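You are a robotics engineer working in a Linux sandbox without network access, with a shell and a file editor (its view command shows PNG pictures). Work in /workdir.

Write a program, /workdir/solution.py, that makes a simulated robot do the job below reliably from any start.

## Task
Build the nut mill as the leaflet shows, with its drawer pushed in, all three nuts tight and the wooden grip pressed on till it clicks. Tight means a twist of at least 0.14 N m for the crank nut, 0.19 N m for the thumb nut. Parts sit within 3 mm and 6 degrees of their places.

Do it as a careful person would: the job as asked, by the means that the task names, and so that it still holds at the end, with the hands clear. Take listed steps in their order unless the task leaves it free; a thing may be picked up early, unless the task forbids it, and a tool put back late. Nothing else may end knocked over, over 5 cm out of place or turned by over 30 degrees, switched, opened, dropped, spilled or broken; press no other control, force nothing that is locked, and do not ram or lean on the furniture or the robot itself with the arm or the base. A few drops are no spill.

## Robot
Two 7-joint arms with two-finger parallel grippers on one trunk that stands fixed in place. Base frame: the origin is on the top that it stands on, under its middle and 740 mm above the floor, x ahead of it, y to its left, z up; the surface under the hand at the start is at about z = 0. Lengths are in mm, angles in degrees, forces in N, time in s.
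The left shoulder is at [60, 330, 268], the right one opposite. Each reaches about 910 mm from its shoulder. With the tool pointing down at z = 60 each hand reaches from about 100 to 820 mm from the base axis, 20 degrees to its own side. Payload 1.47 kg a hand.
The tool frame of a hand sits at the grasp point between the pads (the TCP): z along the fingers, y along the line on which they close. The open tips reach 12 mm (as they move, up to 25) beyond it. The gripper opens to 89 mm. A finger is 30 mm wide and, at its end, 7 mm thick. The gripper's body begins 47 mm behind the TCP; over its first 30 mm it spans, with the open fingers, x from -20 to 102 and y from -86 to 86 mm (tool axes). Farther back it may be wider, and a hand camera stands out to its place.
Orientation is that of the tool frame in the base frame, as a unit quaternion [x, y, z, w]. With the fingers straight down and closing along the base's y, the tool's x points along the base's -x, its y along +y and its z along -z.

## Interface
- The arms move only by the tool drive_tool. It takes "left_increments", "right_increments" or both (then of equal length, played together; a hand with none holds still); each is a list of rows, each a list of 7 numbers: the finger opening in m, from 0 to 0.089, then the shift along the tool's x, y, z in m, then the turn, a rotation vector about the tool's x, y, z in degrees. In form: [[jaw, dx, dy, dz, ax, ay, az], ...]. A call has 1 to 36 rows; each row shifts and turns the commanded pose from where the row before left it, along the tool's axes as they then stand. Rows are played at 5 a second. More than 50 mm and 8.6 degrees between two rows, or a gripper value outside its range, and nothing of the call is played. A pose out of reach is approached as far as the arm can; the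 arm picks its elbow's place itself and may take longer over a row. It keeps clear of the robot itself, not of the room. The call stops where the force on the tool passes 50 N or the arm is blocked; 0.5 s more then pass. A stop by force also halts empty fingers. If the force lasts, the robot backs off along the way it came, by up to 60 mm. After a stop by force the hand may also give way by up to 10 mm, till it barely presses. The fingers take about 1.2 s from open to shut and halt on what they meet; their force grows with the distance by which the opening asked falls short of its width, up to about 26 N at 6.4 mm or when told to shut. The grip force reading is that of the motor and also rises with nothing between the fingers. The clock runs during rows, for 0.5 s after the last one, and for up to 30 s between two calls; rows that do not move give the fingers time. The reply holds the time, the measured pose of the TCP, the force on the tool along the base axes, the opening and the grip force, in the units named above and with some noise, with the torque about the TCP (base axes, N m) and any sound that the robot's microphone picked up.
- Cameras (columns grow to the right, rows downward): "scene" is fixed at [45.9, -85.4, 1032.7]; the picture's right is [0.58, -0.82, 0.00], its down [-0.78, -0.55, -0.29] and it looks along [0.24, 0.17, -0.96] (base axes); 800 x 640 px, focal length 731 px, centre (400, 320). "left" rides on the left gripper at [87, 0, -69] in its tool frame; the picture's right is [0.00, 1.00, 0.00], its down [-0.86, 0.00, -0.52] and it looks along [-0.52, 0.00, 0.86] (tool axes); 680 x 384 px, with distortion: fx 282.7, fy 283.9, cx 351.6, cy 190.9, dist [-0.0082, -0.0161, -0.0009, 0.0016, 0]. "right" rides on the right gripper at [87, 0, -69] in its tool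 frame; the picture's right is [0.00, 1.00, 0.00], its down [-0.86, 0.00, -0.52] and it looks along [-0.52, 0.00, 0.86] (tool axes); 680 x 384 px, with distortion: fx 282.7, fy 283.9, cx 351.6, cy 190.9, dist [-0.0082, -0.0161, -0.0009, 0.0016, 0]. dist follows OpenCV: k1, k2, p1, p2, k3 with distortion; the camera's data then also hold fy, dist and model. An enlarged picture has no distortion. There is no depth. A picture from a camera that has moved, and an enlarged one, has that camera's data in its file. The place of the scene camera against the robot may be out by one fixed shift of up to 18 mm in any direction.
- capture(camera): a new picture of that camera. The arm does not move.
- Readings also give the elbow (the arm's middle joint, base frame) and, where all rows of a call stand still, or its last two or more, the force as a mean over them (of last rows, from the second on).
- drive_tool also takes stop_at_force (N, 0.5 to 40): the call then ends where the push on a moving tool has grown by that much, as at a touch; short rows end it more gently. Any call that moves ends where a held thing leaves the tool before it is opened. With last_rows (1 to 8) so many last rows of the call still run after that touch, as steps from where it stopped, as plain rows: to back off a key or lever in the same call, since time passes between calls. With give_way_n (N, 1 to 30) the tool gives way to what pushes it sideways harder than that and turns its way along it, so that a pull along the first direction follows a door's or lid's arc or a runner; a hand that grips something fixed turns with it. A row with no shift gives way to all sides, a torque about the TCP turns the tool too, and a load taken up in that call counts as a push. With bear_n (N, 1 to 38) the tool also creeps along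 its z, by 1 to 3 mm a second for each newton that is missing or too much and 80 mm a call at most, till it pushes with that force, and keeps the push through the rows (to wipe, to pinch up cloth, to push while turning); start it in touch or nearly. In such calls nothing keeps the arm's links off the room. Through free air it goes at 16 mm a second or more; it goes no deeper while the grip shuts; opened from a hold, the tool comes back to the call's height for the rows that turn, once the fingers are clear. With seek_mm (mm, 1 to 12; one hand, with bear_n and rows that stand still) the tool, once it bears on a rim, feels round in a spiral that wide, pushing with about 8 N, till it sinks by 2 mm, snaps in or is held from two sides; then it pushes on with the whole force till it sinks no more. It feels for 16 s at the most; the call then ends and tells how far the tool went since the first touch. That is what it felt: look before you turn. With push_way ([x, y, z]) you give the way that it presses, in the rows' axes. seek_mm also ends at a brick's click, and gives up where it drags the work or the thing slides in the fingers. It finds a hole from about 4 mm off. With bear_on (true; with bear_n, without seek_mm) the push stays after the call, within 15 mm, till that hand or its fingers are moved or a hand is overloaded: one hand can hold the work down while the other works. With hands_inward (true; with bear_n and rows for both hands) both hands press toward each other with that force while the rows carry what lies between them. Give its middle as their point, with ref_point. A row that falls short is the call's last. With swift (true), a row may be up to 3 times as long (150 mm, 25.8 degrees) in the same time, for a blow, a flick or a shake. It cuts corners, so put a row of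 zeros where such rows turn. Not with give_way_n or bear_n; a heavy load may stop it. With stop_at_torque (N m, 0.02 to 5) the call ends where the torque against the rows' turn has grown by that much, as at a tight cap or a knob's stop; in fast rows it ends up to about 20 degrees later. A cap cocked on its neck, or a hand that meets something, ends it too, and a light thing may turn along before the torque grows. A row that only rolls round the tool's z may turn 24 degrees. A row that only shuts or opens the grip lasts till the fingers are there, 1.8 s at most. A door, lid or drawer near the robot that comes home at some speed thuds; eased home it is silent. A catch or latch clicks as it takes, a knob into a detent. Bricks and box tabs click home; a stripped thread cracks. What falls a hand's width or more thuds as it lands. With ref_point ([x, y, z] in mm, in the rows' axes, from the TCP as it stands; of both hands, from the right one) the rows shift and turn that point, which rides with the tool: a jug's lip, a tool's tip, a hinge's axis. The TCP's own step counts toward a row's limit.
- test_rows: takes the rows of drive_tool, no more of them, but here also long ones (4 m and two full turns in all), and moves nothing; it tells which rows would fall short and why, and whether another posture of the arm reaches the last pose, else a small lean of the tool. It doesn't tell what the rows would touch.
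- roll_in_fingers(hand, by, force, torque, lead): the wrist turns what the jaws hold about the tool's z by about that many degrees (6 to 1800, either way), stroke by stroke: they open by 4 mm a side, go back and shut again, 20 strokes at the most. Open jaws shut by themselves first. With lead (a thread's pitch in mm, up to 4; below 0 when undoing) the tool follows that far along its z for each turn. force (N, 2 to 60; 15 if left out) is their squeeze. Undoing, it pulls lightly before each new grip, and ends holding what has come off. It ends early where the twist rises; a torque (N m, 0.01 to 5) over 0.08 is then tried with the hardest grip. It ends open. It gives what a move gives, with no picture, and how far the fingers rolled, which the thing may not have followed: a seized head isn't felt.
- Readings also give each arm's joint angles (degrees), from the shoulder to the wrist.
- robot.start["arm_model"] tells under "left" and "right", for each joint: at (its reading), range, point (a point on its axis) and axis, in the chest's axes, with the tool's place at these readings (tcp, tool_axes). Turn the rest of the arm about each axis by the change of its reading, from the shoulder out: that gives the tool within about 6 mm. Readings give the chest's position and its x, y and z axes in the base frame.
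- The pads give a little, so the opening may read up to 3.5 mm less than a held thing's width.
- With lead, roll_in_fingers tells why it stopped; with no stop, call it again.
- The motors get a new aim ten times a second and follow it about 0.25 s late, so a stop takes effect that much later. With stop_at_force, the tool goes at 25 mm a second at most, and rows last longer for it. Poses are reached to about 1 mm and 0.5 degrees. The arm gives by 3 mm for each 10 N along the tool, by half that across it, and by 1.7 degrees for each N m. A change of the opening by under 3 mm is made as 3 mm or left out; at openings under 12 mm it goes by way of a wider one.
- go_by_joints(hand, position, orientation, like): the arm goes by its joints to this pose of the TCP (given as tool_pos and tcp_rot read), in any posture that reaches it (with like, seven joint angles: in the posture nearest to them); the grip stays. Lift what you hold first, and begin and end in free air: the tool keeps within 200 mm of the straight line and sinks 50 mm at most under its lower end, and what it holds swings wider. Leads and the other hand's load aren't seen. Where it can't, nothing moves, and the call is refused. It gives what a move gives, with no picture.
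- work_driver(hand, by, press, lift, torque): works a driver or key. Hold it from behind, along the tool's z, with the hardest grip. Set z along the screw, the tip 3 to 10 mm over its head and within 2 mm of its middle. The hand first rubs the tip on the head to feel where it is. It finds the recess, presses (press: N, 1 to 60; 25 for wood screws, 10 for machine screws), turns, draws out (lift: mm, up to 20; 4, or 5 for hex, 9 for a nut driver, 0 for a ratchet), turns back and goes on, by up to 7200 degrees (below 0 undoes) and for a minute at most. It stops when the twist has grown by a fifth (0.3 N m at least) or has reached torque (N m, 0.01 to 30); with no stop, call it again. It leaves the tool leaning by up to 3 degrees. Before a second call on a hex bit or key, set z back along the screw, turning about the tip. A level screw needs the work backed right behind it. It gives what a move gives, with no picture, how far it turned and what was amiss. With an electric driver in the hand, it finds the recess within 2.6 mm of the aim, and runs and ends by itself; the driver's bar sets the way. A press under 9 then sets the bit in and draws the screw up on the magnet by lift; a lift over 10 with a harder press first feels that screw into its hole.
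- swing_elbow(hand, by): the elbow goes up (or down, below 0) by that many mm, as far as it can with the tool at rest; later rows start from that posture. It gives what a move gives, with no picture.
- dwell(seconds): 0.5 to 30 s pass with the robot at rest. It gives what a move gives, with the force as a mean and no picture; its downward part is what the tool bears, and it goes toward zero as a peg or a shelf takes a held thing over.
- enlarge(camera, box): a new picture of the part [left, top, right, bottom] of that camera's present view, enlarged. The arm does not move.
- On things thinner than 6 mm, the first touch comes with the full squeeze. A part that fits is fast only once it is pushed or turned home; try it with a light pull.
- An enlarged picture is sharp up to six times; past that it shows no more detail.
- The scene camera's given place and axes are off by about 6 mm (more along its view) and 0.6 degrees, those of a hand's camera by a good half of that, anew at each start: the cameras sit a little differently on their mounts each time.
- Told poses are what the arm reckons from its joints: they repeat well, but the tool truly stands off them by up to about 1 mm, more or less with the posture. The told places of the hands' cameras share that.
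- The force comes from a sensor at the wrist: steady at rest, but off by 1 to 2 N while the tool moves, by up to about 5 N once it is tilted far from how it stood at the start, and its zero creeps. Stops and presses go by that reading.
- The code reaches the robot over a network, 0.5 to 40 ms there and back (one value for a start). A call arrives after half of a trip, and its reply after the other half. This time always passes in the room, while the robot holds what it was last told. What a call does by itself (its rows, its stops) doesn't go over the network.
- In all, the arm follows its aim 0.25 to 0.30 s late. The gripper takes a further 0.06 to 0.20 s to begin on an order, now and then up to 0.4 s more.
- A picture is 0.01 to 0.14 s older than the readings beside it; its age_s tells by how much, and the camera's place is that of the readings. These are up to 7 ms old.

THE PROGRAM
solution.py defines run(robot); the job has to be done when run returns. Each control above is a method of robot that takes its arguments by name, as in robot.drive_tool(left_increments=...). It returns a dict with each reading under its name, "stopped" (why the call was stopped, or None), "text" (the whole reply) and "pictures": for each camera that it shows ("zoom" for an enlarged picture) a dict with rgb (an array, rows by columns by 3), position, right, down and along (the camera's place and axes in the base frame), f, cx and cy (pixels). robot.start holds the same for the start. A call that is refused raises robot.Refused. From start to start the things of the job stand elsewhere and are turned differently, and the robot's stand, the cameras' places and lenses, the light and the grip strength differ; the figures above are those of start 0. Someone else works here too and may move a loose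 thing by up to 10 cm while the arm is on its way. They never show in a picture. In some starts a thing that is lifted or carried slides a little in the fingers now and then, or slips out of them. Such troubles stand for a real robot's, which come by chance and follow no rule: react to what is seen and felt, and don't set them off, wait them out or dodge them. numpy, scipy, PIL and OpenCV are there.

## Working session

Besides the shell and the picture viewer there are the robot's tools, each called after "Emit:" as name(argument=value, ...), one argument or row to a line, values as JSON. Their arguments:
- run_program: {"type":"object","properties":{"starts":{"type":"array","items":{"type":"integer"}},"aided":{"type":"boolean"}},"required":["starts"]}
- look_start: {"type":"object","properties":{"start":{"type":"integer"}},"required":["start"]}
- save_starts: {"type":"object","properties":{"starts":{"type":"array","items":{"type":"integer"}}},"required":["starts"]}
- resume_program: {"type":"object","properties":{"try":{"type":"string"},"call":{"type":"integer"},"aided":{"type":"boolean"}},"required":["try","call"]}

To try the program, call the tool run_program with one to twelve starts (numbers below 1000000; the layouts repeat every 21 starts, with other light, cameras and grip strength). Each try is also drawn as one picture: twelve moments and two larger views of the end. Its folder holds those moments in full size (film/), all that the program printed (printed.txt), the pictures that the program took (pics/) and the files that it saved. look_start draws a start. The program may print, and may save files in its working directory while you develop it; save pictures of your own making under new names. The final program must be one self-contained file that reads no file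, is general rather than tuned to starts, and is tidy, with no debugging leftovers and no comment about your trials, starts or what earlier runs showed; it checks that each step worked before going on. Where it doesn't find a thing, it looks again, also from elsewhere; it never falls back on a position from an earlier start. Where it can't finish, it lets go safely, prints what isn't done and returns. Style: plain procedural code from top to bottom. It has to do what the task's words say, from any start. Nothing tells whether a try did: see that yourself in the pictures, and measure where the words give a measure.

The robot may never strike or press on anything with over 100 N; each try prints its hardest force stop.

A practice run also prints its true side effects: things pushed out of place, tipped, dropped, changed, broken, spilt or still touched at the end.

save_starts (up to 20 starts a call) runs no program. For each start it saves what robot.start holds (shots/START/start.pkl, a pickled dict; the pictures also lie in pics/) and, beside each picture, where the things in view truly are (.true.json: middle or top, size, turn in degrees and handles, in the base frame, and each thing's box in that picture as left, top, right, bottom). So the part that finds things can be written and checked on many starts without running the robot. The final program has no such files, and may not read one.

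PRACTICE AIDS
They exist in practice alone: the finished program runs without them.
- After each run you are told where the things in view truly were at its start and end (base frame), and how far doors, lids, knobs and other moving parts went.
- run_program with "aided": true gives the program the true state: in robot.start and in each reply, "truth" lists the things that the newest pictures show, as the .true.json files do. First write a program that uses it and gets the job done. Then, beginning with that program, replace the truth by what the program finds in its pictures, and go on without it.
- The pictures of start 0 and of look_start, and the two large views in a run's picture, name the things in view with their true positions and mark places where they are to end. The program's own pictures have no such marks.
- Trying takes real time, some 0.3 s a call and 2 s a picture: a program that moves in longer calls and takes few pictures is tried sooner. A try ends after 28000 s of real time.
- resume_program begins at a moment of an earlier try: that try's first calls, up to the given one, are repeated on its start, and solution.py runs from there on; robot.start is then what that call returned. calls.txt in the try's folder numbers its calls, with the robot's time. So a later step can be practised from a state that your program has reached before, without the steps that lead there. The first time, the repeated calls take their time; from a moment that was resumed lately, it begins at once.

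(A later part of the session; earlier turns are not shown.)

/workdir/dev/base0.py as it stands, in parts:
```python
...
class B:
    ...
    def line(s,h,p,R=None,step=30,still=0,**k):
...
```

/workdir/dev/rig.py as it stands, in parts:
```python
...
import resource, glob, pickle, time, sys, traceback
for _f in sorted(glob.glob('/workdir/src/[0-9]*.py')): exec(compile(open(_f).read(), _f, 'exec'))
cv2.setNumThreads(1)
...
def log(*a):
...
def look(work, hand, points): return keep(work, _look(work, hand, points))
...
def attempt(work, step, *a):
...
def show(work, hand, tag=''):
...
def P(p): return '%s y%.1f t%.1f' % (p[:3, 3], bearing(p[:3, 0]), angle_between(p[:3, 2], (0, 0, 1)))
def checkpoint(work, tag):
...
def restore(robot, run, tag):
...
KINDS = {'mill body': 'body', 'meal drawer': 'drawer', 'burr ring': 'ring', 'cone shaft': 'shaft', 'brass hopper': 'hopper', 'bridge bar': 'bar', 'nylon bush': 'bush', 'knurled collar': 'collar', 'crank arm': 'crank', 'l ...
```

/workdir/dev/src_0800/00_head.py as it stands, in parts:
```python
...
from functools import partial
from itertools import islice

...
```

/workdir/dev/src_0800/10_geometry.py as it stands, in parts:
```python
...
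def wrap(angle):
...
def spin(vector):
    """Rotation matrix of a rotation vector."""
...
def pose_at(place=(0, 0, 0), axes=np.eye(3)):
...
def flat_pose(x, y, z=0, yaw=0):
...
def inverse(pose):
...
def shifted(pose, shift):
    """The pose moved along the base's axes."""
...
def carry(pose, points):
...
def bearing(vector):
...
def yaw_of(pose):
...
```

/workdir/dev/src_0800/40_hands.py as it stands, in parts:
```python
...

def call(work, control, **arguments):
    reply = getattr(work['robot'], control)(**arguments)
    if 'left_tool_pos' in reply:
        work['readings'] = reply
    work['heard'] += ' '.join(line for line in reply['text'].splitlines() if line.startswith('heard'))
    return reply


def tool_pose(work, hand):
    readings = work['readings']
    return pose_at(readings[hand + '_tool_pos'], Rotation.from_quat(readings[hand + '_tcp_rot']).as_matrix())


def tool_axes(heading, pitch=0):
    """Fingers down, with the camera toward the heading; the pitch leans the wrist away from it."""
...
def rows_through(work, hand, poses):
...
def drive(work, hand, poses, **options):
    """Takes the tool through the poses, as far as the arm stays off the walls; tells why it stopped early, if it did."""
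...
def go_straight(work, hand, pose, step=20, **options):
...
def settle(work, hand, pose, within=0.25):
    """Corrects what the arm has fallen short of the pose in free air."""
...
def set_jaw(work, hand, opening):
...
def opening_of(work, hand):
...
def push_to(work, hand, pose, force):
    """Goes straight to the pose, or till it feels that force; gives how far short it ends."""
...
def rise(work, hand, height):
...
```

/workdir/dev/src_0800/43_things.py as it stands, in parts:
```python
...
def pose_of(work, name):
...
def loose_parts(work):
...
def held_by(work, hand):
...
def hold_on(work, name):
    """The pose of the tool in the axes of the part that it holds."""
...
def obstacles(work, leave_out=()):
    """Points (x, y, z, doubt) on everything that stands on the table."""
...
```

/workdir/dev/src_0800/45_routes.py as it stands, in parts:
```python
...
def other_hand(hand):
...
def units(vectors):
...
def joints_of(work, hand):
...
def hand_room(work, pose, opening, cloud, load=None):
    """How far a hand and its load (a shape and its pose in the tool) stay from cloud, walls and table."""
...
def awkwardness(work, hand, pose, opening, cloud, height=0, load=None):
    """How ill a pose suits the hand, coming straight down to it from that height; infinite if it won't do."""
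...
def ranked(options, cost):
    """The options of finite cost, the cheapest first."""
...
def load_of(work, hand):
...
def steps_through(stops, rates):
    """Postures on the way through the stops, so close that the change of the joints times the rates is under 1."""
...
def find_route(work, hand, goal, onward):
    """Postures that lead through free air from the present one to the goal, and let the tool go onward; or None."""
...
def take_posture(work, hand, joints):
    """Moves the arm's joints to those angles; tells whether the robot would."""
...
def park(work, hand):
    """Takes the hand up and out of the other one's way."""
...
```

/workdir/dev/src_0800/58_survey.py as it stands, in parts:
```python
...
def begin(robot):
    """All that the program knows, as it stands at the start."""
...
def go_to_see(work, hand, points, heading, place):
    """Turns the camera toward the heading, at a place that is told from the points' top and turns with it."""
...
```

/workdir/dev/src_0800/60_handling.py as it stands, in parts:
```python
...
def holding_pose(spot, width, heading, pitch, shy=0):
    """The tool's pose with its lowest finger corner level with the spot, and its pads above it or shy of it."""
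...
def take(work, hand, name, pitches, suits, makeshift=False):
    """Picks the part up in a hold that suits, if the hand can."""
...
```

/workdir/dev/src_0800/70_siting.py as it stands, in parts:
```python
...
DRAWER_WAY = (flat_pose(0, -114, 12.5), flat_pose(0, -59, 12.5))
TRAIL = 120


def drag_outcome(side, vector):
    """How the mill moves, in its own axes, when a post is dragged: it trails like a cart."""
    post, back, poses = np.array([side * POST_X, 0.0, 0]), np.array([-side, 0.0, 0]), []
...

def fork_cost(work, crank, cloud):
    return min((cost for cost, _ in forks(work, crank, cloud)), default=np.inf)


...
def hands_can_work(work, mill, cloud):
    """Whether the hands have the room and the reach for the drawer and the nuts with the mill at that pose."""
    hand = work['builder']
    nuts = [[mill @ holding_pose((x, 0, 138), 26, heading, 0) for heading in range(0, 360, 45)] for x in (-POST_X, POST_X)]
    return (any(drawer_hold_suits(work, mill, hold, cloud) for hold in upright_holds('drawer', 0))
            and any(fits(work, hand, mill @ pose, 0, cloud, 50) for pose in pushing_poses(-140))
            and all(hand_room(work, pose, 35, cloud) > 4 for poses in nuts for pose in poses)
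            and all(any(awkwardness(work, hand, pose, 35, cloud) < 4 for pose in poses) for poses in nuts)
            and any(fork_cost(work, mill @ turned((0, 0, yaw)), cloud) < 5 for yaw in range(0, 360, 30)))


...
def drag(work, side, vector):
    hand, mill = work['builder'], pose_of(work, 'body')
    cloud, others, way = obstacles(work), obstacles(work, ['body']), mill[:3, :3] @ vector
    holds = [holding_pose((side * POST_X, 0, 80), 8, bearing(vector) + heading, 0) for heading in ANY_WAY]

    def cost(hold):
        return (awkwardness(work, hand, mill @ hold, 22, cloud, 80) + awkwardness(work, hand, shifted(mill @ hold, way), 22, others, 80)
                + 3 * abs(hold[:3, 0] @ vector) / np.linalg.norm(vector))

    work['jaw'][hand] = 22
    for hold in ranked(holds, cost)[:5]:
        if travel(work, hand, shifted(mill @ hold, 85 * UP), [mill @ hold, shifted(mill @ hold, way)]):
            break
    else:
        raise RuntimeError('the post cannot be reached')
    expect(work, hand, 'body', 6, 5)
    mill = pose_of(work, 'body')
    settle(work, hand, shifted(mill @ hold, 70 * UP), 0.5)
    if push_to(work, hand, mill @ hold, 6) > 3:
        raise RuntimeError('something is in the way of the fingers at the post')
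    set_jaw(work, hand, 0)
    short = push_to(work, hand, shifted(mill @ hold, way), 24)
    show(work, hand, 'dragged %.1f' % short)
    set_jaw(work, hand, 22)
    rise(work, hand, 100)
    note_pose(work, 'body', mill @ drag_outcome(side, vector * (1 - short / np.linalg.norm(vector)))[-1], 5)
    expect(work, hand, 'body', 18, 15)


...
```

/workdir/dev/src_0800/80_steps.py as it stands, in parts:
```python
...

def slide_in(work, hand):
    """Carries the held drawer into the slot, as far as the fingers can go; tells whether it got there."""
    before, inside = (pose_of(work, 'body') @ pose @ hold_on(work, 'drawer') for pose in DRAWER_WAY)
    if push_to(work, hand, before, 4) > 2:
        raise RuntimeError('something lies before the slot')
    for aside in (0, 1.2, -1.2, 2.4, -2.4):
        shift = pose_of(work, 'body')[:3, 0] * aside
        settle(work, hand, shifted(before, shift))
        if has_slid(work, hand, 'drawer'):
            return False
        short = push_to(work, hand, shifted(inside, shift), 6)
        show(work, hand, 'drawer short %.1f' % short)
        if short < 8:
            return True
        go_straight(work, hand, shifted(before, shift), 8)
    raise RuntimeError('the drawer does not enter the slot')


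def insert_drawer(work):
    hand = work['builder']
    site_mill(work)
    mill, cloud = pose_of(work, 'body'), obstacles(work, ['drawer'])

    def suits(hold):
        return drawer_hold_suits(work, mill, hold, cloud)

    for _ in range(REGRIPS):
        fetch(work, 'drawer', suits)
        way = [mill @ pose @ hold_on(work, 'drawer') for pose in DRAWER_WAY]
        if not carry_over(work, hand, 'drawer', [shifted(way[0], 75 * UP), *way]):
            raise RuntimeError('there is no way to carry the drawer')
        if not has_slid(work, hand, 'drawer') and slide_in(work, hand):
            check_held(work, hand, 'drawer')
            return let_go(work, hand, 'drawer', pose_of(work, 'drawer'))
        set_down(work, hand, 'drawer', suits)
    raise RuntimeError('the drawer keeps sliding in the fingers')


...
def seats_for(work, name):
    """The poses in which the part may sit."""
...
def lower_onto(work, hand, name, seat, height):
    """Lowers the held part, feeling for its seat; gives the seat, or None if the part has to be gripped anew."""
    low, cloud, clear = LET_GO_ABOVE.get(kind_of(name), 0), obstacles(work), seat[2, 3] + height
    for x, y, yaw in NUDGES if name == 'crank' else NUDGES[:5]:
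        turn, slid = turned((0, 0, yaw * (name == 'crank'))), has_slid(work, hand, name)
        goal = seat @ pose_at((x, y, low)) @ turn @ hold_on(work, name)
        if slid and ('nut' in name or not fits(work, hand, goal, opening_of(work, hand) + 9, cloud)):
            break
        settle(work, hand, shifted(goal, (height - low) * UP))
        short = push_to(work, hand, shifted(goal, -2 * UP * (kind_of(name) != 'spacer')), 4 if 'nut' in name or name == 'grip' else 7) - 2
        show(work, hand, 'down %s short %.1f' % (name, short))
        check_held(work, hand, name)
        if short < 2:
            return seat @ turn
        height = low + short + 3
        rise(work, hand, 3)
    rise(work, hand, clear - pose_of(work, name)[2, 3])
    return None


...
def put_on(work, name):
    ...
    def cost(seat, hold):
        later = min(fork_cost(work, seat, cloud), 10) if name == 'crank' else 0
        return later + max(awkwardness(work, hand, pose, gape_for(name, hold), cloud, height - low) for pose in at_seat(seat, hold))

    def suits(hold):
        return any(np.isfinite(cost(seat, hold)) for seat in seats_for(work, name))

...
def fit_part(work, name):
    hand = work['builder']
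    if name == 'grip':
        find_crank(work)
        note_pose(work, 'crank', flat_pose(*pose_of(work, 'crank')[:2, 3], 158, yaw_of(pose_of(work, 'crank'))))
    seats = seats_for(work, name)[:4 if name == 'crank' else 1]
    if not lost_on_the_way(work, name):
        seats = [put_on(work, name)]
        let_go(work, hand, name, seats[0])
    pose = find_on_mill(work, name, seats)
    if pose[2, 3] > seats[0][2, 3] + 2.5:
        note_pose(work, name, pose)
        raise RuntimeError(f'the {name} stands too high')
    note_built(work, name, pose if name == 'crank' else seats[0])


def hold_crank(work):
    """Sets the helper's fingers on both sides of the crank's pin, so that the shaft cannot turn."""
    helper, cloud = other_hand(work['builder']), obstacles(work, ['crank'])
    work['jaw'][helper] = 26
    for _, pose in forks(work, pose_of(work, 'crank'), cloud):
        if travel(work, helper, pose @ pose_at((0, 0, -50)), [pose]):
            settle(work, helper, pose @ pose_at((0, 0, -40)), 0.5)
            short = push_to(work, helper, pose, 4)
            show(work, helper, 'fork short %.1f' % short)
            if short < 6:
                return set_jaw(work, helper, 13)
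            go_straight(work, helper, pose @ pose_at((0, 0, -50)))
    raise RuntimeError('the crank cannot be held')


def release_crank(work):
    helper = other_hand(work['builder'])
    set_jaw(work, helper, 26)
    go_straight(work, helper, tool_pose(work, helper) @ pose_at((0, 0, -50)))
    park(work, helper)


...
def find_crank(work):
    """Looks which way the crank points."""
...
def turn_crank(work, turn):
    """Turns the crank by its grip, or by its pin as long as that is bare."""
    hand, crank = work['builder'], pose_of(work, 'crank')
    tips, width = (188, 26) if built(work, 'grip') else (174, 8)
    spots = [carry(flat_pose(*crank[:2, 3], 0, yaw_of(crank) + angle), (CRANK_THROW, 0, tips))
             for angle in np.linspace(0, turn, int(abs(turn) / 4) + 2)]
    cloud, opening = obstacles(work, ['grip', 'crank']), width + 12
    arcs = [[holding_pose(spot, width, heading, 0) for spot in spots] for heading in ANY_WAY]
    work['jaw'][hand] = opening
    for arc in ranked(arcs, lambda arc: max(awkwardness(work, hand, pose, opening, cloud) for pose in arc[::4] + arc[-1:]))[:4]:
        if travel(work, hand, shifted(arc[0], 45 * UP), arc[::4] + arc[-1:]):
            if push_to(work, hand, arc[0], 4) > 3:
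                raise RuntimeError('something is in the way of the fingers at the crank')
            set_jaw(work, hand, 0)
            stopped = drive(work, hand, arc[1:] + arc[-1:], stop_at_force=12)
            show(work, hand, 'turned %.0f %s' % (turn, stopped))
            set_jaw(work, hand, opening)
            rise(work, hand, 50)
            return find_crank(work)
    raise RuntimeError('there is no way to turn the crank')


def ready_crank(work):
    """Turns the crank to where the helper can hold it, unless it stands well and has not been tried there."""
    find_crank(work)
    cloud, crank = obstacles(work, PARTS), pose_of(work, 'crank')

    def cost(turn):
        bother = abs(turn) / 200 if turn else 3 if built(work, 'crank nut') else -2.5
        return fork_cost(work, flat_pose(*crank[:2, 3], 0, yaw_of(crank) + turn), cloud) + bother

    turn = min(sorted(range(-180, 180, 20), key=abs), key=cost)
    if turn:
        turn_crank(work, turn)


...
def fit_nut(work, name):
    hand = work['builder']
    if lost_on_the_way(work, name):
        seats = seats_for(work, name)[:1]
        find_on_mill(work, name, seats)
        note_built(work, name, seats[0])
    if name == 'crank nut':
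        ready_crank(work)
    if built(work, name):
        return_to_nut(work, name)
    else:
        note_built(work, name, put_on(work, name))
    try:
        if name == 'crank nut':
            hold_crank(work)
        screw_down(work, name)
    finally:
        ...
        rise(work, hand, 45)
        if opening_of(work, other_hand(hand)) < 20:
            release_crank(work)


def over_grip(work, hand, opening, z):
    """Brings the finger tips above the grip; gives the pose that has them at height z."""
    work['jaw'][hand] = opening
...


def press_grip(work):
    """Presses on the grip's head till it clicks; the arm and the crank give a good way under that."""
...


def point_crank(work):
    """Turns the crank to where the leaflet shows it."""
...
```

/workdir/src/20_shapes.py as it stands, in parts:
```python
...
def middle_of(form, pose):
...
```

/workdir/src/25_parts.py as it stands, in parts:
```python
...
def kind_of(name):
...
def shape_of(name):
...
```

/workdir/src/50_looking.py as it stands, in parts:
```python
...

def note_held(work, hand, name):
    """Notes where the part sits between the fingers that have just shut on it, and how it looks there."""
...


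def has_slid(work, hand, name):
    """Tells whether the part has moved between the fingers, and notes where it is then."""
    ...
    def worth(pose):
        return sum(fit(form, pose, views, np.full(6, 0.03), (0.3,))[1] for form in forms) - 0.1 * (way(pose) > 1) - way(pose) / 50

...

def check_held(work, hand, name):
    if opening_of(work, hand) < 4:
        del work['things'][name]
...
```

```bash
cd /workdir; cat dev/t9.py; cat > dev/t13.py <<'E'
exec(open('/workdir/dev/rig.py').read())
for run,tags in (('040_start42',('step13','step14','step15','step16')),('040_start53',('step13','step14','step15','step16')),('040_start58',('step13','step14','mishap1056','mishap1150'))):
    for t in tags:
        w=restore(None,run,t)
        for o in w['truth']:
            if o['name'] in ('crank arm','wooden grip','crank nut','knurled collar','cone shaft'): print(run,t,{k:v for k,v in o.items() if k not in('box','boxes')})
E
python dev/t13.py | cut -c1-260; cat runs/040_start42/printed.txt | tail -5
```

```text
exec(open('/workdir/dev/rig.py').read())
for run,tags in (('040_start42',['step13','step14','step16']),('040_start53',['step13','step14','step16']),('040_start58',['step13','step14','mishap1150','mishap1428'])):
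    for t in tags:
        w=restore(None,run,t)
        print(run,t,repr(w['heard']))
        for o in w['truth']:
            if o['name'] in ('wooden grip','crank arm','crank nut','cone shaft','knurled collar'): print('    ',{k:v for k,v in o.items() if k not in('box','boxes')})
040_start42 step13 {'name': 'cone shaft', 'centre': [352.0, 52.0, 119.0], 'size': [29.0, 29.0, 124.0], 'yaw': -94.0, 'tilt': 1, 'foot_top_z': [57.0, 181.0]}
040_start42 step13 {'name': 'knurled collar', 'centre': [352.0, 52.0, 151.0], 'size': [28.0, 27.0, 15.0], 'yaw': -46.0, 'tilt': 0, 'foot_top_z': [144.0, 159.0]}
040_start42 step13 {'name': 'crank arm', 'centre': [356.0, 14.0, 175.0], 'size': [97.0, 20.0, 32.0], 'yaw': -84.0, 'tilt': 2, 'foot_top_z': [157.0, 192.0]}
040_start42 step13 {'name': 'wooden grip', 'centre': [170.0, -308.0, 12.0], 'size': [26.0, 26.0, 40.0], 'yaw': -109.0, 'tilt': 81, 'foot_top_z': [-7.0, 31.0]}
040_start42 step13 {'name': 'crank nut', 'centre': [353.0, 51.0, 179.0], 'size': [22.0, 22.0, 18.0], 'yaw': -131.0, 'tilt': 1, 'foot_top_z': [170.0, 188.0]}
040_start42 step14 {'name': 'cone shaft', 'centre': [352.0, 52.0, 119.0], 'size': [29.0, 29.0, 124.0], 'yaw': -94.0, 'tilt': 1, 'foot_top_z': [57.0, 181.0]}
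040_start42 step14 {'name': 'knurled collar', 'centre': [352.0, 52.0, 151.0], 'size': [28.0, 27.0, 15.0], 'yaw': -46.0, 'tilt': 0, 'foot_top_z': [144.0, 159.0]}
040_start42 step14 {'name': 'crank arm', 'centre': [356.0, 13.0, 175.0], 'size': [97.0, 20.0, 32.0], 'yaw': -85.0, 'tilt': 2, 'foot_top_z': [157.0, 192.0]}
040_start42 step14 {'name': 'wooden grip', 'centre': [360.0, -25.0, 188.0], 'size': [26.0, 26.0, 40.0], 'yaw': -172.0, 'tilt': 2, 'foot_top_z': [168.0, 209.0]}
040_start42 step14 {'name': 'crank nut', 'centre': [353.0, 51.0, 179.0], 'size': [22.0, 22.0, 18.0], 'yaw': -130.0, 'tilt': 1, 'foot_top_z': [170.0, 188.0]}
040_start42 step15 {'name': 'cone shaft', 'centre': [352.0, 52.0, 119.0], 'size': [29.0, 29.0, 124.0], 'yaw': -94.0, 'tilt': 1, 'foot_top_z': [57.0, 181.0]}
040_start42 step15 {'name': 'knurled collar', 'centre': [352.0, 52.0, 151.0], 'size': [28.0, 27.0, 15.0], 'yaw': -46.0, 'tilt': 0, 'foot_top_z': [144.0, 159.0]}
040_start42 step15 {'name': 'crank arm', 'centre': [356.0, 13.0, 175.0], 'size': [97.0, 20.0, 32.0], 'yaw': -85.0, 'tilt': 2, 'foot_top_z': [157.0, 192.0]}
040_start42 step15 {'name': 'wooden grip', 'centre': [360.0, -25.0, 188.0], 'size': [26.0, 26.0, 40.0], 'yaw': -172.0, 'tilt': 2, 'foot_top_z': [168.0, 209.0]}
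040_start42 step15 {'name': 'crank nut', 'centre': [353.0, 51.0, 179.0], 'size': [22.0, 22.0, 18.0], 'yaw': -130.0, 'tilt': 1, 'foot_top_z': [170.0, 188.0]}
040_start42 step16 {'name': 'cone shaft', 'centre': [352.0, 52.0, 119.0], 'size': [29.0, 29.0, 124.0], 'yaw': -63.0, 'tilt': 1, 'foot_top_z': [57.0, 181.0]}
040_start42 step16 {'name': 'knurled collar', 'centre': [352.0, 52.0, 151.0], 'size': [28.0, 27.0, 15.0], 'yaw': -45.0, 'tilt': 0, 'foot_top_z': [144.0, 159.0]}
040_start42 step16 {'name': 'crank arm', 'centre': [374.0, 20.0, 175.0], 'size': [97.0, 20.0, 32.0], 'yaw': -55.0, 'tilt': 2, 'foot_top_z': [157.0, 192.0]}
040_start42 step16 {'name': 'wooden grip', 'centre': [396.0, -12.0, 187.0], 'size': [26.0, 26.0, 40.0], 'yaw': -162.0, 'tilt': 2, 'foot_top_z': [167.0, 208.0]}
040_start42 step16 {'name': 'crank nut', 'centre': [353.0, 51.0, 179.0], 'size': [22.0, 22.0, 18.0], 'yaw': -100.0, 'tilt': 1, 'foot_top_z': [170.0, 188.0]}
040_start53 step13 {'name': 'cone shaft', 'centre': [400.0, 71.0, 119.0], 'size': [29.0, 29.0, 124.0], 'yaw': -97.0, 'tilt': 2, 'foot_top_z': [57.0, 181.0]}
040_start53 step13 {'name': 'knurled collar', 'centre': [400.0, 71.0, 151.0], 'size': [28.0, 27.0, 15.0], 'yaw': -139.0, 'tilt': 0, 'foot_top_z': [144.0, 159.0]}
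040_start53 step13 {'name': 'crank arm', 'centre': [402.0, 32.0, 175.0], 'size': [97.0, 20.0, 32.0], 'yaw': -87.0, 'tilt': 2, 'foot_top_z': [156.0, 193.0]}
040_start53 step13 {'name': 'wooden grip', 'centre': [286.0, -214.0, 12.0], 'size': [26.0, 26.0, 40.0], 'yaw': 130.0, 'tilt': 81, 'foot_top_z': [-7.0, 31.0]}
040_start53 step13 {'name': 'crank nut', 'centre': [400.0, 70.0, 179.0], 'size': [22.0, 22.0, 18.0], 'yaw': -113.0, 'tilt': 2, 'foot_top_z': [170.0, 189.0]}
040_start53 step14 {'name': 'cone shaft', 'centre': [399.0, 71.0, 119.0], 'size': [29.0, 29.0, 124.0], 'yaw': -97.0, 'tilt': 1, 'foot_top_z': [57.0, 181.0]}
040_start53 step14 {'name': 'knurled collar', 'centre': [400.0, 71.0, 151.0], 'size': [28.0, 27.0, 15.0], 'yaw': -139.0, 'tilt': 0, 'foot_top_z': [144.0, 159.0]}
040_start53 step14 {'name': 'crank arm', 'centre': [401.0, 32.0, 174.0], 'size': [97.0, 20.0, 32.0], 'yaw': -87.0, 'tilt': 3, 'foot_top_z': [156.0, 193.0]}
040_start53 step14 {'name': 'wooden grip', 'centre': [403.0, -7.0, 188.0], 'size': [26.0, 26.0, 40.0], 'yaw': -83.0, 'tilt': 3, 'foot_top_z': [167.0, 208.0]}
040_start53 step14 {'name': 'crank nut', 'centre': [400.0, 70.0, 179.0], 'size': [22.0, 22.0, 18.0], 'yaw': -112.0, 'tilt': 2, 'foot_top_z': [170.0, 189.0]}
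040_start53 step15 {'name': 'cone shaft', 'centre': [399.0, 71.0, 119.0], 'size': [29.0, 29.0, 124.0], 'yaw': -97.0, 'tilt': 1, 'foot_top_z': [57.0, 181.0]}
040_start53 step15 {'name': 'knurled collar', 'centre': [400.0, 71.0, 151.0], 'size': [28.0, 27.0, 15.0], 'yaw': -139.0, 'tilt': 0, 'foot_top_z': [144.0, 159.0]}
040_start53 step15 {'name': 'crank arm', 'centre': [401.0, 32.0, 174.0], 'size': [97.0, 20.0, 32.0], 'yaw': -87.0, 'tilt': 3, 'foot_top_z': [156.0, 193.0]}
040_start53 step15 {'name': 'wooden grip', 'centre': [403.0, -7.0, 188.0], 'size': [26.0, 26.0, 40.0], 'yaw': -83.0, 'tilt': 3, 'foot_top_z': [167.0, 208.0]}
040_start53 step15 {'name': 'crank nut', 'centre': [400.0, 70.0, 179.0], 'size': [22.0, 22.0, 18.0], 'yaw': -112.0, 'tilt': 2, 'foot_top_z': [170.0, 189.0]}
040_start53 step16 {'name': 'cone shaft', 'centre': [398.0, 72.0, 119.0], 'size': [29.0, 29.0, 124.0], 'yaw': -156.0, 'tilt': 2, 'foot_top_z': [57.0, 181.0]}
040_start53 step16 {'name': 'knurled collar', 'centre': [397.0, 72.0, 151.0], 'size': [28.0, 27.0, 15.0], 'yaw': -138.0, 'tilt': 0, 'foot_top_z': [144.0, 159.0]}
040_start53 step16 {'name': 'crank arm', 'centre': [362.0, 54.0, 174.0], 'size': [97.0, 20.0, 32.0], 'yaw': -153.0, 'tilt': 4, 'foot_top_z': [155.0, 193.0]}
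040_start53 step16 {'name': 'wooden grip', 'centre': [327.0, 37.0, 186.0], 'size': [26.0, 26.0, 40.0], 'yaw': -117.0, 'tilt': 4, 'foot_top_z': [165.0, 206.0]}
040_start53 step16 {'name': 'crank nut', 'centre': [396.0, 71.0, 179.0], 'size': [22.0, 22.0, 18.0], 'yaw': -171.0, 'tilt': 2, 'foot_top_z': [170.0, 189.0]}
040_start58 step13 {'name': 'cone shaft', 'centre': [371.0, 348.0, 119.0], 'size': [29.0, 29.0, 124.0], 'yaw': -67.0, 'tilt': 1, 'foot_top_z': [57.0, 181.0]}
040_start58 step13 {'name': 'knurled collar', 'centre': [371.0, 348.0, 151.0], 'size': [28.0, 27.0, 15.0], 'yaw': -64.0, 'tilt': 0, 'foot_top_z': [144.0, 159.0]}
040_start58 step13 {'name': 'crank arm', 'centre': [339.0, 327.0, 175.0], 'size': [97.0, 20.0, 32.0], 'yaw': -147.0, 'tilt': 2, 'foot_top_z': [157.0, 192.0]}
040_start58 step13 {'name': 'wooden grip', 'centre': [218.0, -61.0, 12.0], 'size': [26.0, 26.0, 40.0], 'yaw': 119.0, 'tilt': 81, 'foot_top_z': [-7.0, 31.0]}
040_start58 step13 {'name': 'crank nut', 'centre': [370.0, 347.0, 179.0], 'size': [22.0, 22.0, 18.0], 'yaw': 92.0, 'tilt': 1, 'foot_top_z': [170.0, 188.0]}
040_start58 step14 {'name': 'cone shaft', 'centre': [370.0, 348.0, 119.0], 'size': [29.0, 29.0, 124.0], 'yaw': -67.0, 'tilt': 1, 'foot_top_z': [57.0, 181.0]}
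040_start58 step14 {'name': 'knurled collar', 'centre': [370.0, 348.0, 151.0], 'size': [28.0, 27.0, 15.0], 'yaw': -64.0, 'tilt': 0, 'foot_top_z': [144.0, 159.0]}
040_start58 step14 {'name': 'crank arm', 'centre': [337.0, 327.0, 174.0], 'size': [97.0, 20.0, 32.0], 'yaw': -148.0, 'tilt': 3, 'foot_top_z': [156.0, 193.0]}
040_start58 step14 {'name': 'wooden grip', 'centre': [304.0, 306.0, 188.0], 'size': [26.0, 26.0, 40.0], 'yaw': -69.0, 'tilt': 3, 'foot_top_z': [167.0, 208.0]}
040_start58 step14 {'name': 'crank nut', 'centre': [369.0, 347.0, 179.0], 'size': [22.0, 22.0, 18.0], 'yaw': 92.0, 'tilt': 1, 'foot_top_z': [170.0, 189.0]}
040_start58 mishap1056 {'name': 'cone shaft', 'centre': [370.0, 348.0, 119.0], 'size': [29.0, 29.0, 124.0], 'yaw': -67.0, 'tilt': 1, 'foot_top_z': [57.0, 181.0]}
040_start58 mishap1056 {'name': 'knurled collar', 'centre': [370.0, 348.0, 151.0], 'size': [28.0, 27.0, 15.0], 'yaw': -64.0, 'tilt': 0, 'foot_top_z': [144.0, 159.0]}
040_start58 mishap1056 {'name': 'crank arm', 'centre': [337.0, 327.0, 174.0], 'size': [97.0, 20.0, 32.0], 'yaw': -148.0, 'tilt': 3, 'foot_top_z': [156.0, 193.0]}
040_start58 mishap1056 {'name': 'wooden grip', 'centre': [304.0, 306.0, 188.0], 'size': [26.0, 26.0, 40.0], 'yaw': -69.0, 'tilt': 3, 'foot_top_z': [167.0, 208.0]}
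040_start58 mishap1056 {'name': 'crank nut', 'centre': [369.0, 347.0, 179.0], 'size': [22.0, 22.0, 18.0], 'yaw': 92.0, 'tilt': 1, 'foot_top_z': [170.0, 189.0]}
040_start58 mishap1150 {'name': 'cone shaft', 'centre': [371.0, 348.0, 119.0], 'size': [29.0, 29.0, 124.0], 'yaw': -61.0, 'tilt': 1, 'foot_top_z': [57.0, 181.0]}
040_start58 mishap1150 {'name': 'knurled collar', 'centre': [370.0, 348.0, 151.0], 'size': [28.0, 27.0, 15.0], 'yaw': -62.0, 'tilt': 0, 'foot_top_z': [144.0, 159.0]}
040_start58 mishap1150 {'name': 'crank arm', 'centre': [337.0, 327.0, 174.0], 'size': [97.0, 20.0, 32.0], 'yaw': -147.0, 'tilt': 3, 'foot_top_z': [155.0, 193.0]}
040_start58 mishap1150 {'name': 'wooden grip', 'centre': [304.0, 305.0, 187.0], 'size': [26.0, 26.0, 40.0], 'yaw': -66.0, 'tilt': 3, 'foot_top_z': [166.0, 207.0]}
040_start58 mishap1150 {'name': 'crank nut', 'centre': [369.0, 347.0, 179.0], 'size': [22.0, 22.0, 18.0], 'yaw': 98.0, 'tilt': 1, 'foot_top_z': [170.0, 189.0]}
The nut mill is built.
```

```bash
cd /workdir; cat > dev/t13.py <<'E'
exec(open('/workdir/dev/rig.py').read())
for run,t in (('040_start42','step14'),('040_start53','step14'),('040_start58','step14')):
    w=restore(None,run,t); print(run,P(pose_of(w,'body')),P(inverse(pose_of(w,'body'))@pose_of(w,'crank')))
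E
python dev/t13.py; grep -n 'pressed\|heard' runs/0[23]*/log.txt | grep -v 'thud' | cut -c1-170 | head -30; sed -n 1040,1056p runs/040_start58/calls.txt | cut -c1-250
```

```text
040_start42 [352.7  52.3   0. ] y-10.5 t0.0 [  0.7  -2.2 158. ] y-74.2 t0.0
040_start53 [399.7  72.4   0. ] y-109.8 t0.0 [  3.2   1.2 158. ] y22.8 t0.0
040_start58 [371.6 348.7   0. ] y98.1 t0.0 [ -1.2   3.3 158. ] y114.7 t0.0
runs/025_start10/log.txt:23:CHECKPOINT grip pressed call 570
runs/026_start10/log.txt:18:   #580 drive_tool: heard: snap
runs/026_start10/log.txt:40:heard: snap
runs/026_start10/log.txt:41:['stopped', 'text', 'time', 'left_tool_pos', 'left_tcp_rot', 'left_wrist_force', 'left_wrist_torque', 'left_opening', 'left_grip_force', 'left
runs/026_start10/log.txt:42:CHECKPOINT pressed call 581
runs/035_start0/log.txt:409:#1113 pressed 6.7 t1754 [331.6 -26.  225.7] h-60 F [-0.8, -0.3, 11.0] op 0.0 cpu197
runs/035_start0/log.txt:410:#1117 pressed 7.2 t1759 [332.2 -26.  226.2] h-60 F [-0.9, 0.4, 9.7] op 0.0 cpu197
runs/035_start0/log.txt:422:#1193 pressed 6.7 t1811 [331.5 -26.2 225.8] h-60 F [-0.6, 0.2, 10.2] op 0.0 cpu202
runs/035_start0/log.txt:423:#1197 pressed 6.4 t1816 [331.8 -25.1 225.4] h-60 F [-0.7, 0.3, 11.1] op 0.0 cpu202
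runs/035_start0/log.txt:435:#1273 pressed 6.5 t1869 [333.  -24.9 225.5] h-60 F [-0.9, 0.4, 10.2] op 0.0 cpu208
runs/035_start0/log.txt:436:#1277 pressed 6.5 t1874 [333.  -24.9 225.5] h-60 F [-0.7, 0.5, 9.7] op 0.0 cpu208
runs/035_start0/log.txt:448:#1350 pressed 7.0 t1920 [331.1 -25.7 226. ] h-60 F [-0.6, 0.2, 9.6] op 0.0 cpu213
runs/035_start0/log.txt:449:#1354 pressed 6.4 t1925 [332.1 -25.6 225.4] h-60 F [-0.9, -0.1, 11.0] op 0.0 cpu213
runs/035_start0/log.txt:461:#1429 pressed 6.7 t1977 [331.9 -25.8 225.7] h-60 F [-0.8, 0.4, 10.3] op 0.0 cpu219
runs/035_start0/log.txt:462:#1433 pressed 6.5 t1981 [332.  -25.6 225.5] h-60 F [-0.7, 0.2, 10.8] op 0.0 cpu219
1040 1729.1 s go_by_joints
1041 1730.8 s go_by_joints
1042 1732.5 s go_by_joints
1043 1734.1 s go_by_joints
1044 1735.1 s go_by_joints
1045 1736.9 s drive_tool
1046 1736.9 s test_rows
1047 1739.4 s drive_tool
1048 1740.9 s drive_tool
1049 1742.0 s go_by_joints
1050 1742.0 s test_rows
1051 1744.6 s drive_tool
1052 1746.1 s drive_tool
1053 1747.1 s go_by_joints
1054 1747.1 s test_rows
1055 1749.9 s drive_tool
1056 1751.5 s drive_tool
```

```bash
cd /workdir; grep -h 'left the tool' runs/040*/log.txt | cut -c1-250 | head -3; grep -h refused runs/040*/log.txt | sed 's/.*\] //' | cut -c1-140 | sort | uniq -c | sort -rn | head; grep -n -B4 -A3 refused runs/040_start53/log.txt | cut -c1-210 | head -40
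```

```text
   #597 drive_tool: stopped in row 4 (left hand): the held thing left the tool; the commanded pose is now the measured one
   #329 drive_tool: stopped in row 4 (left hand): the held thing left the tool; the commanded pose is now the measured one
   #717 drive_tool: stopped in row 4 (left hand): the held thing left the tool; the commanded pose is now the measured one
     53 it found no way there; nothing moved
223-#759 down bush short -0.1 t1367 [400.4  71.1 161.2] h-110 F [-0.2, -0.1, 0.7] op 24.1 cpu124
224-   seated bush [ 0.5 -0.2  0.4] tilt 0.0 0.66 1.00
225-CHECKPOINT step10 call 762
226-STEP collar 762 MB 290
227:   refused left [ 111.4 -241.5   98.7] y60.0 t150.0 [ 45.1  24.   38.3 124.8  20.9  13.9 118.6] it found no way there; nothing moved
228-   measure collar [ 105.1 -253.8   -0. ] y-0.0 t0.0 moved [ 1.   0.2 -0. ] 0.0 score ['0.43']
229-#779 gripped collar t1395 [ 113.3 -239.5   30.9] h60 F [0.2, -0.2, -0.1] op 27.4 cpu130
230-   held collar [ 0. -0.  0.] 0.09
--
242-STEP crank 825 MB 290
243-   measure crank [ 179.2 -220.7    0.1] y-106.2 t0.3 moved [ 0.9 -0.5  0.6] 0.2 score ['0.81']
244-#839 gripped crank t1463 [ 171.3 -246.8   30.2] h74 F [0.1, -0.2, -0.2] op 20.2 cpu136
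245-   held crank [ 0.1 -0.1  0. ] 0.69
246:   refused left [ 171.1 -246.8   94.8] y73.7 t165.2 [ 71.2  24.2   6.7 112.6   8.9  30.8 143.5] it found no way there; nothing moved
247:   refused left [ 171.1 -246.8   94.8] y73.7 t165.2 [ 71.2  24.2   6.7 112.6   8.9  30.8 143.5] it found no way there; nothing moved
248:   refused left [ 171.1 -246.8   94.8] y73.7 t165.2 [ 71.2  24.2   6.7 112.6   8.9  30.8 143.5] it found no way there; nothing moved
249:   refused left [ 171.1 -246.8   94.8] y73.7 t165.2 [ 71.2  24.2   6.7 112.6   8.9  30.8 143.5] it found no way there; nothing moved
250:   refused left [ 171.1 -246.8   94.8] y73.7 t165.2 [ 71.2  24.2   6.7 112.6   8.9  30.8 143.5] it found no way there; nothing moved
251:   refused left [ 171.1 -246.8   94.8] y73.7 t165.2 [ 71.2  24.2   6.7 112.6   8.9  30.8 143.5] it found no way there; nothing moved
252:   refused left [ 171.1 -246.8   94.8] y73.7 t165.2 [ 71.2  24.2   6.7 112.6   8.9  30.8 143.5] it found no way there; nothing moved
253:   refused left [ 171.1 -246.8   94.8] y73.7 t165.2 [ 71.2  24.2   6.7 112.6   8.9  30.8 143.5] it found no way there; nothing moved
254:   refused left [ 171.1 -246.8   94.8] y73.7 t165.2 [ 71.2  24.2   6.7 112.6   8.9  30.8 143.5] it found no way there; nothing moved
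255:   refused left [ 171.1 -246.8   94.8] y73.7 t165.2 [ 71.2  24.2   6.7 112.6   8.9  30.8 143.5] it found no way there; nothing moved
256:   refused left [ 171.1 -246.8   94.8] y73.7 t165.2 [ 71.2  24.2   6.7 112.6   8.9  30.8 143.5] it found no way there; nothing moved
257:   refused left [ 171.1 -246.8   94.8] y73.7 t165.2 [ 71.2  24.2   6.7 112.6   8.9  30.8 143.5] it found no way there; nothing moved
258:   refused left [ 171.1 -246.8   94.8] y73.7 t165.2 [ 71.2  24.2   6.7 112.6   8.9  30.8 143.5] it found no way there; nothing moved
259:   refused left [ 171.1 -246.8   94.8] y73.7 t165.2 [ 71.2  24.2   6.7 112.6   8.9  30.8 143.5] it found no way there; nothing moved
260:   refused left [ 171.1 -246.8   94.8] y73.7 t165.2 [ 71.2  24.2   6.7 112.6   8.9  30.8 143.5] it found no way there; nothing moved
261:   refused left [ 171.1 -246.8   94.8] y73.7 t165.2 [ 71.2  24.2   6.7 112.6   8.9  30.8 143.5] it found no way there; nothing moved
262-MISHAP there is no place to set the crank down
263-CHECKPOINT mishap841 call 841
264-STEP make_safe 841 MB 290
--
290-   crank [400.1  72.7 157.2] y-83.7 t6.0 0.55
291-   measure crank nut [ 148.9 -152.2   -0. ] y0.0 t0.0 moved [ 0.2 -1.7 -0. ] 0.0 score ['0.56']
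292-#965 gripped crank nut t1590 [ 148.8 -152.2   28.9] h-75 F [-0.1, 0.1, -0.2] op 22.0 cpu159
293-   held crank nut [ 0.2 -0.1  0.1] 0.54
294:   refused left [ 148.1 -152.   226. ] y-75.3 t179.6 [ 27.5   6.9  54.4 112.3  -6.6  64.    9.3] it found no way there; nothing moved
295:   refused left [ 148.1 -152.   225.9] y-75.3 t179.6 [ 27.5   6.9  54.4 112.3  -6.6  64.    9.3] it found no way there; nothing moved
296:   refused left [ 148.1 -152.   226. ] y-75.3 t179.6 [ 27.5   6.9  54.4 112.3  -6.6  64.    9.3] it found no way there; nothing moved
```

```bash
cd /workdir; cp -r src dev/src_0820; cat > /tmp/e1.py <<'E'
import sys; sys.path.insert(0,'/workdir/dev'); from ed import *
# 3 loss detection
fn('call','''
def call(work, control, **arguments):
    """Works one of the robot's controls and notes what it reads, hears and loses on the way."""
    reply = getattr(work['robot'], control)(**arguments)
    if 'left_tool_pos' in reply:
        work['readings'] = reply
    work['heard'] += ' '.join(line for line in reply['text'].splitlines() if line.startswith('heard'))
    for hand in HANDS:
        name = held_by(work, hand)
        if name and ('left the tool' in (reply.get('stopped') or '') or opening_of(work, hand) < 4):
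            del work['things'][name]
            raise RuntimeError(f'the {name} has slipped out of the {hand} hand')
    return reply
''')
fn('check_held','')
sub("    check_held(work, hand, name)\n    note_held","    note_held")
sub("                        check_held(work, hand, name)\n","")
sub("            check_held(work, hand, 'drawer')\n","")
sub("        check_held(work, hand, name)\n        if short < 2:","        if short < 2:")
sub("- 0.1 * (way(pose) > 1)","- 0.16 * (way(pose) > 1)")
# 2
sub("        return any(np.isfinite(cost(seat, hold)) for seat in seats_for(work, name))","        return hold[2, 0] > -0.1 and any(np.isfinite(cost(seat, hold)) for seat in seats_for(work, name))")
# 5
fn('travel','''
def take_route(work, hand, route):
    """Moves the arm through the postures; tells whether the robot would go all the way."""
    return all([take_posture(work, hand, joints) for joints in steps_through(leg, LEVERS / 650)][-1] for leg in zip(route, route[1:]))


def edge_away(work, hand):
    """Moves the tool a little up and, if there is room, away from the robot's own body."""
    pose, cloud = tool_pose(work, hand), obstacles(work)
    away = min((pose[:2, 3] - place[:2] for place in (*work['shoulder'].values(), UP)), key=np.linalg.norm)
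    goal = shifted(pose, (*25 * units(away), 30))
    roomy = hand_room(work, goal, opening_of(work, hand), cloud, load_of(work, hand)) > 5
    push_to(work, hand, goal if roomy else shifted(pose, 30 * UP), 10)


def travel(work, hand, goal, onward=()):
    """Takes the hand to the goal if there is a way; tells whether it is there and can go on through the onward poses."""
    for last_try in (False, True):
        route = find_route(work, hand, goal, onward)
        if route is None:
            log('   no route', hand, P(goal))
            return False
        if take_route(work, hand, route):
            break
        if last_try or tool_pose(work, hand)[2, 3] > 200 or np.abs(joints_of(work, hand) - route[0]).max() > 1:
            return False
        edge_away(work, hand)
    if not held_by(work, hand) and abs(opening_of(work, hand) - work['jaw'][hand]) > 2:
        set_jaw(work, hand, work['jaw'][hand])
    rows = rows_through(work, hand, onward)
    return not rows or 'every row is in reach' in call(work, 'test_rows', **{hand + '_increments': rows})['text']
''')
# 6
fn('slide_in','''
def slide_in(work, hand):
    """Carries the held drawer into the slot, as far as the fingers can go; tells whether it got there."""
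    before, inside = (pose_of(work, 'body') @ pose @ hold_on(work, 'drawer') for pose in DRAWER_WAY)
    if push_to(work, hand, before, 4) > 2:
        rise(work, hand, 60)
        if has_slid(work, hand, 'drawer'):
            return False
        raise RuntimeError('something lies before the slot')
    for aside in (0, 1.2, -1.2, 2.4, -2.4):
        shift = pose_of(work, 'body')[:3, 0] * aside
        settle(work, hand, shifted(before, shift))
        if has_slid(work, hand, 'drawer'):
            rise(work, hand, 60)
            return False
        short = push_to(work, hand, shifted(inside, shift), 6)
        show(work, hand, 'drawer short %.1f' % short)
        if short < 8:
            return True
        go_straight(work, hand, shifted(before, shift), 8)
    raise RuntimeError('the drawer does not enter the slot')
''')
sub("shifted(mill @ hold, way), 24)","shifted(mill @ hold, way), 32)")
# 1 pinch
fn('forks','''
def forks(work, part, crank, cloud):
    """The poses, each after its cost, in which the helper's fingers stand on both sides of that part of the crank."""
    helper, pin, (z, pitch, rolls, back, opening) = other_hand(work['builder']), carry(crank, (CRANK_THROW, 0, 0)), FORKS[part]
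    shoulder, options = work['shoulder'][helper], []
    for aside, roll in product((0, -15, 15, -30, 30), rolls):
        heading = yaw_of(crank) + 180 + aside
        if abs(wrap(heading - bearing(pin - shoulder))) < 55:
            pose = pose_at((*pin[:2], z), tool_axes(heading, pitch)) @ flat_pose(0, 0, -back, roll)
            folded = max(240 - np.linalg.norm((carry(pose, (0, 0, -300)) - shoulder)[:2]), 0)
            cost = max(awkwardness(work, helper, pose @ pose_at((0, 0, out)), opening, cloud) for out in (0, -50))
            options.append((cost + folded / 40 + abs(aside) / 40, pose))
    return ranked(options, lambda option: option[0])
''')
fn('fork_cost','''
def fork_cost(work, part, crank, cloud):
    return min((cost for cost, _ in forks(work, part, crank, cloud)), default=np.inf)
''')
sub("from itertools import islice","from itertools import islice, product")
sub("TRAIL = 120\n","""TRAIL = 120
# How the helper's fingers go round the crank's pin, and over and under its grip: height, pitch,
# rolls, how far the grasp point stays before the pin, and opening.
FORKS = {'pin': (189.5, 80, (0,), 6, 26), 'grip': (181.5, 90, (-90, 90), 13, 66)}
""")
sub("fork_cost(work, mill @ turned","fork_cost(work, 'pin', mill @ turned")
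sub("min(fork_cost(work, seat, cloud), 10)","min(fork_cost(work, 'pin', seat, cloud), 10)")
fn('hold_crank','''
def fork(work, part, opening):
    """Sets the helper's fingers on both sides of the crank's pin or grip and shuts them to that opening, if it can."""
    helper, cloud = other_hand(work['builder']), obstacles(work, ['crank', 'grip'])
    work['jaw'][helper] = FORKS[part][-1]
    for _, pose in forks(work, part, pose_of(work, 'crank'), cloud):
        if travel(work, helper, pose @ pose_at((0, 0, -50)), [pose]):
            settle(work, helper, pose @ pose_at((0, 0, -40)), 0.5)
            short = push_to(work, helper, pose, 4)
            show(work, helper, 'fork short %.1f' % short)
            if short < 6:
                set_jaw(work, helper, opening)
                return True
            go_straight(work, helper, pose @ pose_at((0, 0, -50)))
    return False
''')
fn('release_crank','''
def unfork(work, part):
    helper = other_hand(work['builder'])
    set_jaw(work, helper, FORKS[part][-1])
    go_straight(work, helper, tool_pose(work, helper) @ pose_at((0, 0, -50)))
    park(work, helper)
''')
fn('ready_crank','''
def ready_crank(work, part):
    """Turns the crank to where the helper can get at its pin or grip, unless it stands well and has not been tried there."""
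    find_crank(work)
    cloud, crank = obstacles(work, ['crank', 'grip', *loose_parts(work)]), pose_of(work, 'crank')

    def cost(turn):
        bother = abs(turn) / 200 if turn else 3 if (part, 'forked') in work['tried'] else -2.5
        return fork_cost(work, part, flat_pose(*crank[:2, 3], 0, yaw_of(crank) + turn), cloud) + bother

    turn = min(sorted(range(-180, 180, 20), key=abs), key=cost)
    work['tried'].add((part, 'forked'))
    if turn:
        turn_crank(work, turn)
''')
sub("        ready_crank(work)\n","        ready_crank(work, 'pin')\n")
sub("""        if name == 'crank nut':
            hold_crank(work)
""","""        if name == 'crank nut' and not fork(work, 'pin', 13):
            raise RuntimeError('the crank cannot be held')
""")
sub("            release_crank(work)\n","            unfork(work, 'pin')\n")
fn('over_grip','')
fn('press_grip','''
def press_from_above(work, force):
    """Presses on the grip's head with the shut fingers; the arm and the crank give a good way under that."""
    hand, cloud = work['builder'], obstacles(work, ['grip'])
    poses = [holding_pose((*pose_of(work, 'grip')[:2, 3], 194), 0, heading, 0) for heading in ANY_WAY]
    work['jaw'][hand] = 0
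    for pose in ranked(poses, lambda pose: awkwardness(work, hand, pose, 0, cloud, 40))[:4]:
        if travel(work, hand, shifted(pose, 34 * UP), [pose]):
            short = push_to(work, hand, shifted(pose, -force * UP), force)
            show(work, hand, 'pressed %.1f' % short)
            return rise(work, hand, 40)


def press_grip(work):
    """Squeezes the grip onto its pin, with a finger under the crank; if that brings no click, presses it from above."""
    ready_crank(work, 'grip')
    park(work, work['builder'])
    if fork(work, 'grip', 0):
        call(work, 'dwell', seconds=1.5)
        show(work, other_hand(work['builder']), 'pinched')
        unfork(work, 'grip')
    for force in (18, 32):
        if 'snap' not in work['heard']:
            press_from_above(work, force)
    if 'snap' not in work['heard']:
        point_crank(work)
        raise RuntimeError('the grip does not click')
''')
E
python /tmp/e1.py; python dev/lint.py; grep -n "check_held\|hold_crank\|release_crank" src/*
```

```text
unused [] dups set() lines 2533
```

```bash
cd /workdir; cat > /tmp/e2.py <<'E'
import sys; sys.path.insert(0,'/workdir/dev'); from ed import *
sub("""    if name == 'grip':
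        find_crank(work)
""","""    if name == 'grip':
        work['heard'] = ''
        find_crank(work)
""")
sub("        if opening_of(work, other_hand(hand)) < 20:\n","        if name == 'crank nut' and opening_of(work, other_hand(hand)) < 20:\n")
sub("""            stopped = drive(work, hand, arc[1:] + arc[-1:], stop_at_force=12)
            show(work, hand, 'turned %.0f %s' % (turn, stopped))""","""            drive(work, hand, [shifted(pose, 2 * UP) for pose in arc[1:] + arc[-1:]], stop_at_force=12)
            show(work, hand, 'turned %.0f' % turn)""")
E
python /tmp/e2.py; cp -r src dev/src_drops
cat > dev/drops.py <<'E'
"""data collection: drop parts, then photograph them"""
exec(open('/workdir/dev/rig.py').read().replace('/workdir/src/','/workdir/dev/src_drops/'))
CAP=2100
_c2=call
def call(work,control,**k):
    r=_c2(work,control,**k)
    if control=='enlarge':
        for o in r.get('truth') or ():
            if o['name'] in KINDS and 'centre' in o:
                T=work.setdefault('all',[]); T[:]=[t for t in T if not(t['name']==o['name'] and np.linalg.norm(np.subtract(t['centre'],o['centre']))<6)]+[o]
    return r
def drop(work,name,dice):
    for hand in (work['builder'],other_hand(work['builder'])):
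        if take(work,hand,name,(0,15,-15,30),lambda h:True): break
    else: raise RuntimeError('cannot take')
    p=tool_pose(work,hand); u=dice.uniform(); xy=p[:2,3]+dice.uniform(-40,40,2); z=p[2,3]+dice.uniform(0,130)
    if u<0.3 and name not in ON_BOARD: xy=pose_of(work,'board')[:2,3]+dice.uniform(-50,50,2); z+=30
    elif u<0.38 and name not in ('drawer','hopper'): xy=carry(pose_of(work,'body'),(dice.uniform(-45,45),dice.uniform(-45,45),0))[:2]; z=max(z,200)+(80 if name=='shaft' else 0)
    tilt=dice.uniform(-1,1,3)*(12,35 if dice.uniform()<.6 else 8,20)
    goal=pose_at((*xy,z),p[:3,:3]@spin(tilt)); move=np.append(dice.uniform(-15,15,2),8)
    if not travel(work,hand,goal,[shifted(goal,move*3)]): log('   drop in place'); goal=tool_pose(work,hand)
    del work['things'][name]
    rows=rows_through(work,hand,[shifted(goal,move*t/2) for t in range(1,7)])
    for r in rows: r[0]=min(opening_of(work,hand)+14,89)/1000
    work['jaw'][hand]=rows[0][0]*1000
    call(work,'drive_tool',**{hand+'_increments':rows}); log('DROPPED',name,P(goal))
    park(work,hand)
def near(work,o,tag):
    c=np.array(o['centre']); r=max(o['size'])/2+22; box=c+np.array([(x,y,z) for x in(-r,r) for y in(-r,r) for z in(-12,25)]); vs=[]
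    for hand in sorted(HANDS,key=lambda h:np.linalg.norm(c-work['shoulder'][h])):
        out=bearing(c-work['shoulder'][hand]); park(work,other_hand(hand))
        if not held_by(work,hand): work['jaw'][hand]=WIDEST
        for roll,ahead in ((0,20),(110,20),(-110,20),(0,100),(60,-30),(-60,-30)):
            if len(vs)<3 and go_to_see(work,hand,box,out+roll,(ahead,0,55)): vs.append(look(work,hand,box)['id'])
        if len(vs)>1: break
    work.setdefault('near',[]).append((tag,o,vs)); log('NEAR',o,vs)
def run(robot):
    work=begin(robot); dice=np.random.default_rng(int(os.getcwd().split('start')[-1]))
    attempt(work,survey); checkpoint(work,'survey')
    names=['bar','shaft']+list(dice.permutation([n for n in PARTS if n not in ON_BOARD]))
    for k,group in enumerate((names[:5],names[5:10],names[10:])):
        work['all']=[]; before=dict(work['things']); gone=[]
        for name in group:
            name=str(name)
            if name in work['things']:
                attempt(work,drop,name,dice); attempt(work,make_safe)
                if name not in work['things']: gone.append(name)
        work['all']=[]; first=work['calls']; checkpoint(work,'before%d'%k)
        ok=attempt(work,survey); work['tour']=(first,work['calls']); work['gone']=gone; T=list(work['all']); work['near']=[]
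        checkpoint(work,'after%d'%k)
        for name in gone:
            if name in work['things']: log('SEEN',name,P(pose_of(work,name)))
            stay=[middle_of(shape_of(n),pose_of({**work,'things':before},n)) for n in before if kind_of(n)==kind_of(name) and n not in gone]
            for o in T:
                if KINDS[o['name']]==kind_of(name) and all(np.linalg.norm(s-o['centre'])>8 for s in stay) and not any(o is n[1] for n in work['near']): attempt(work,near,o,name)
        work['all']=T; checkpoint(work,'near%d'%k)
E
echo "exec(open('/workdir/dev/drops.py').read())" > solution.py
```

```text
(no output)
```

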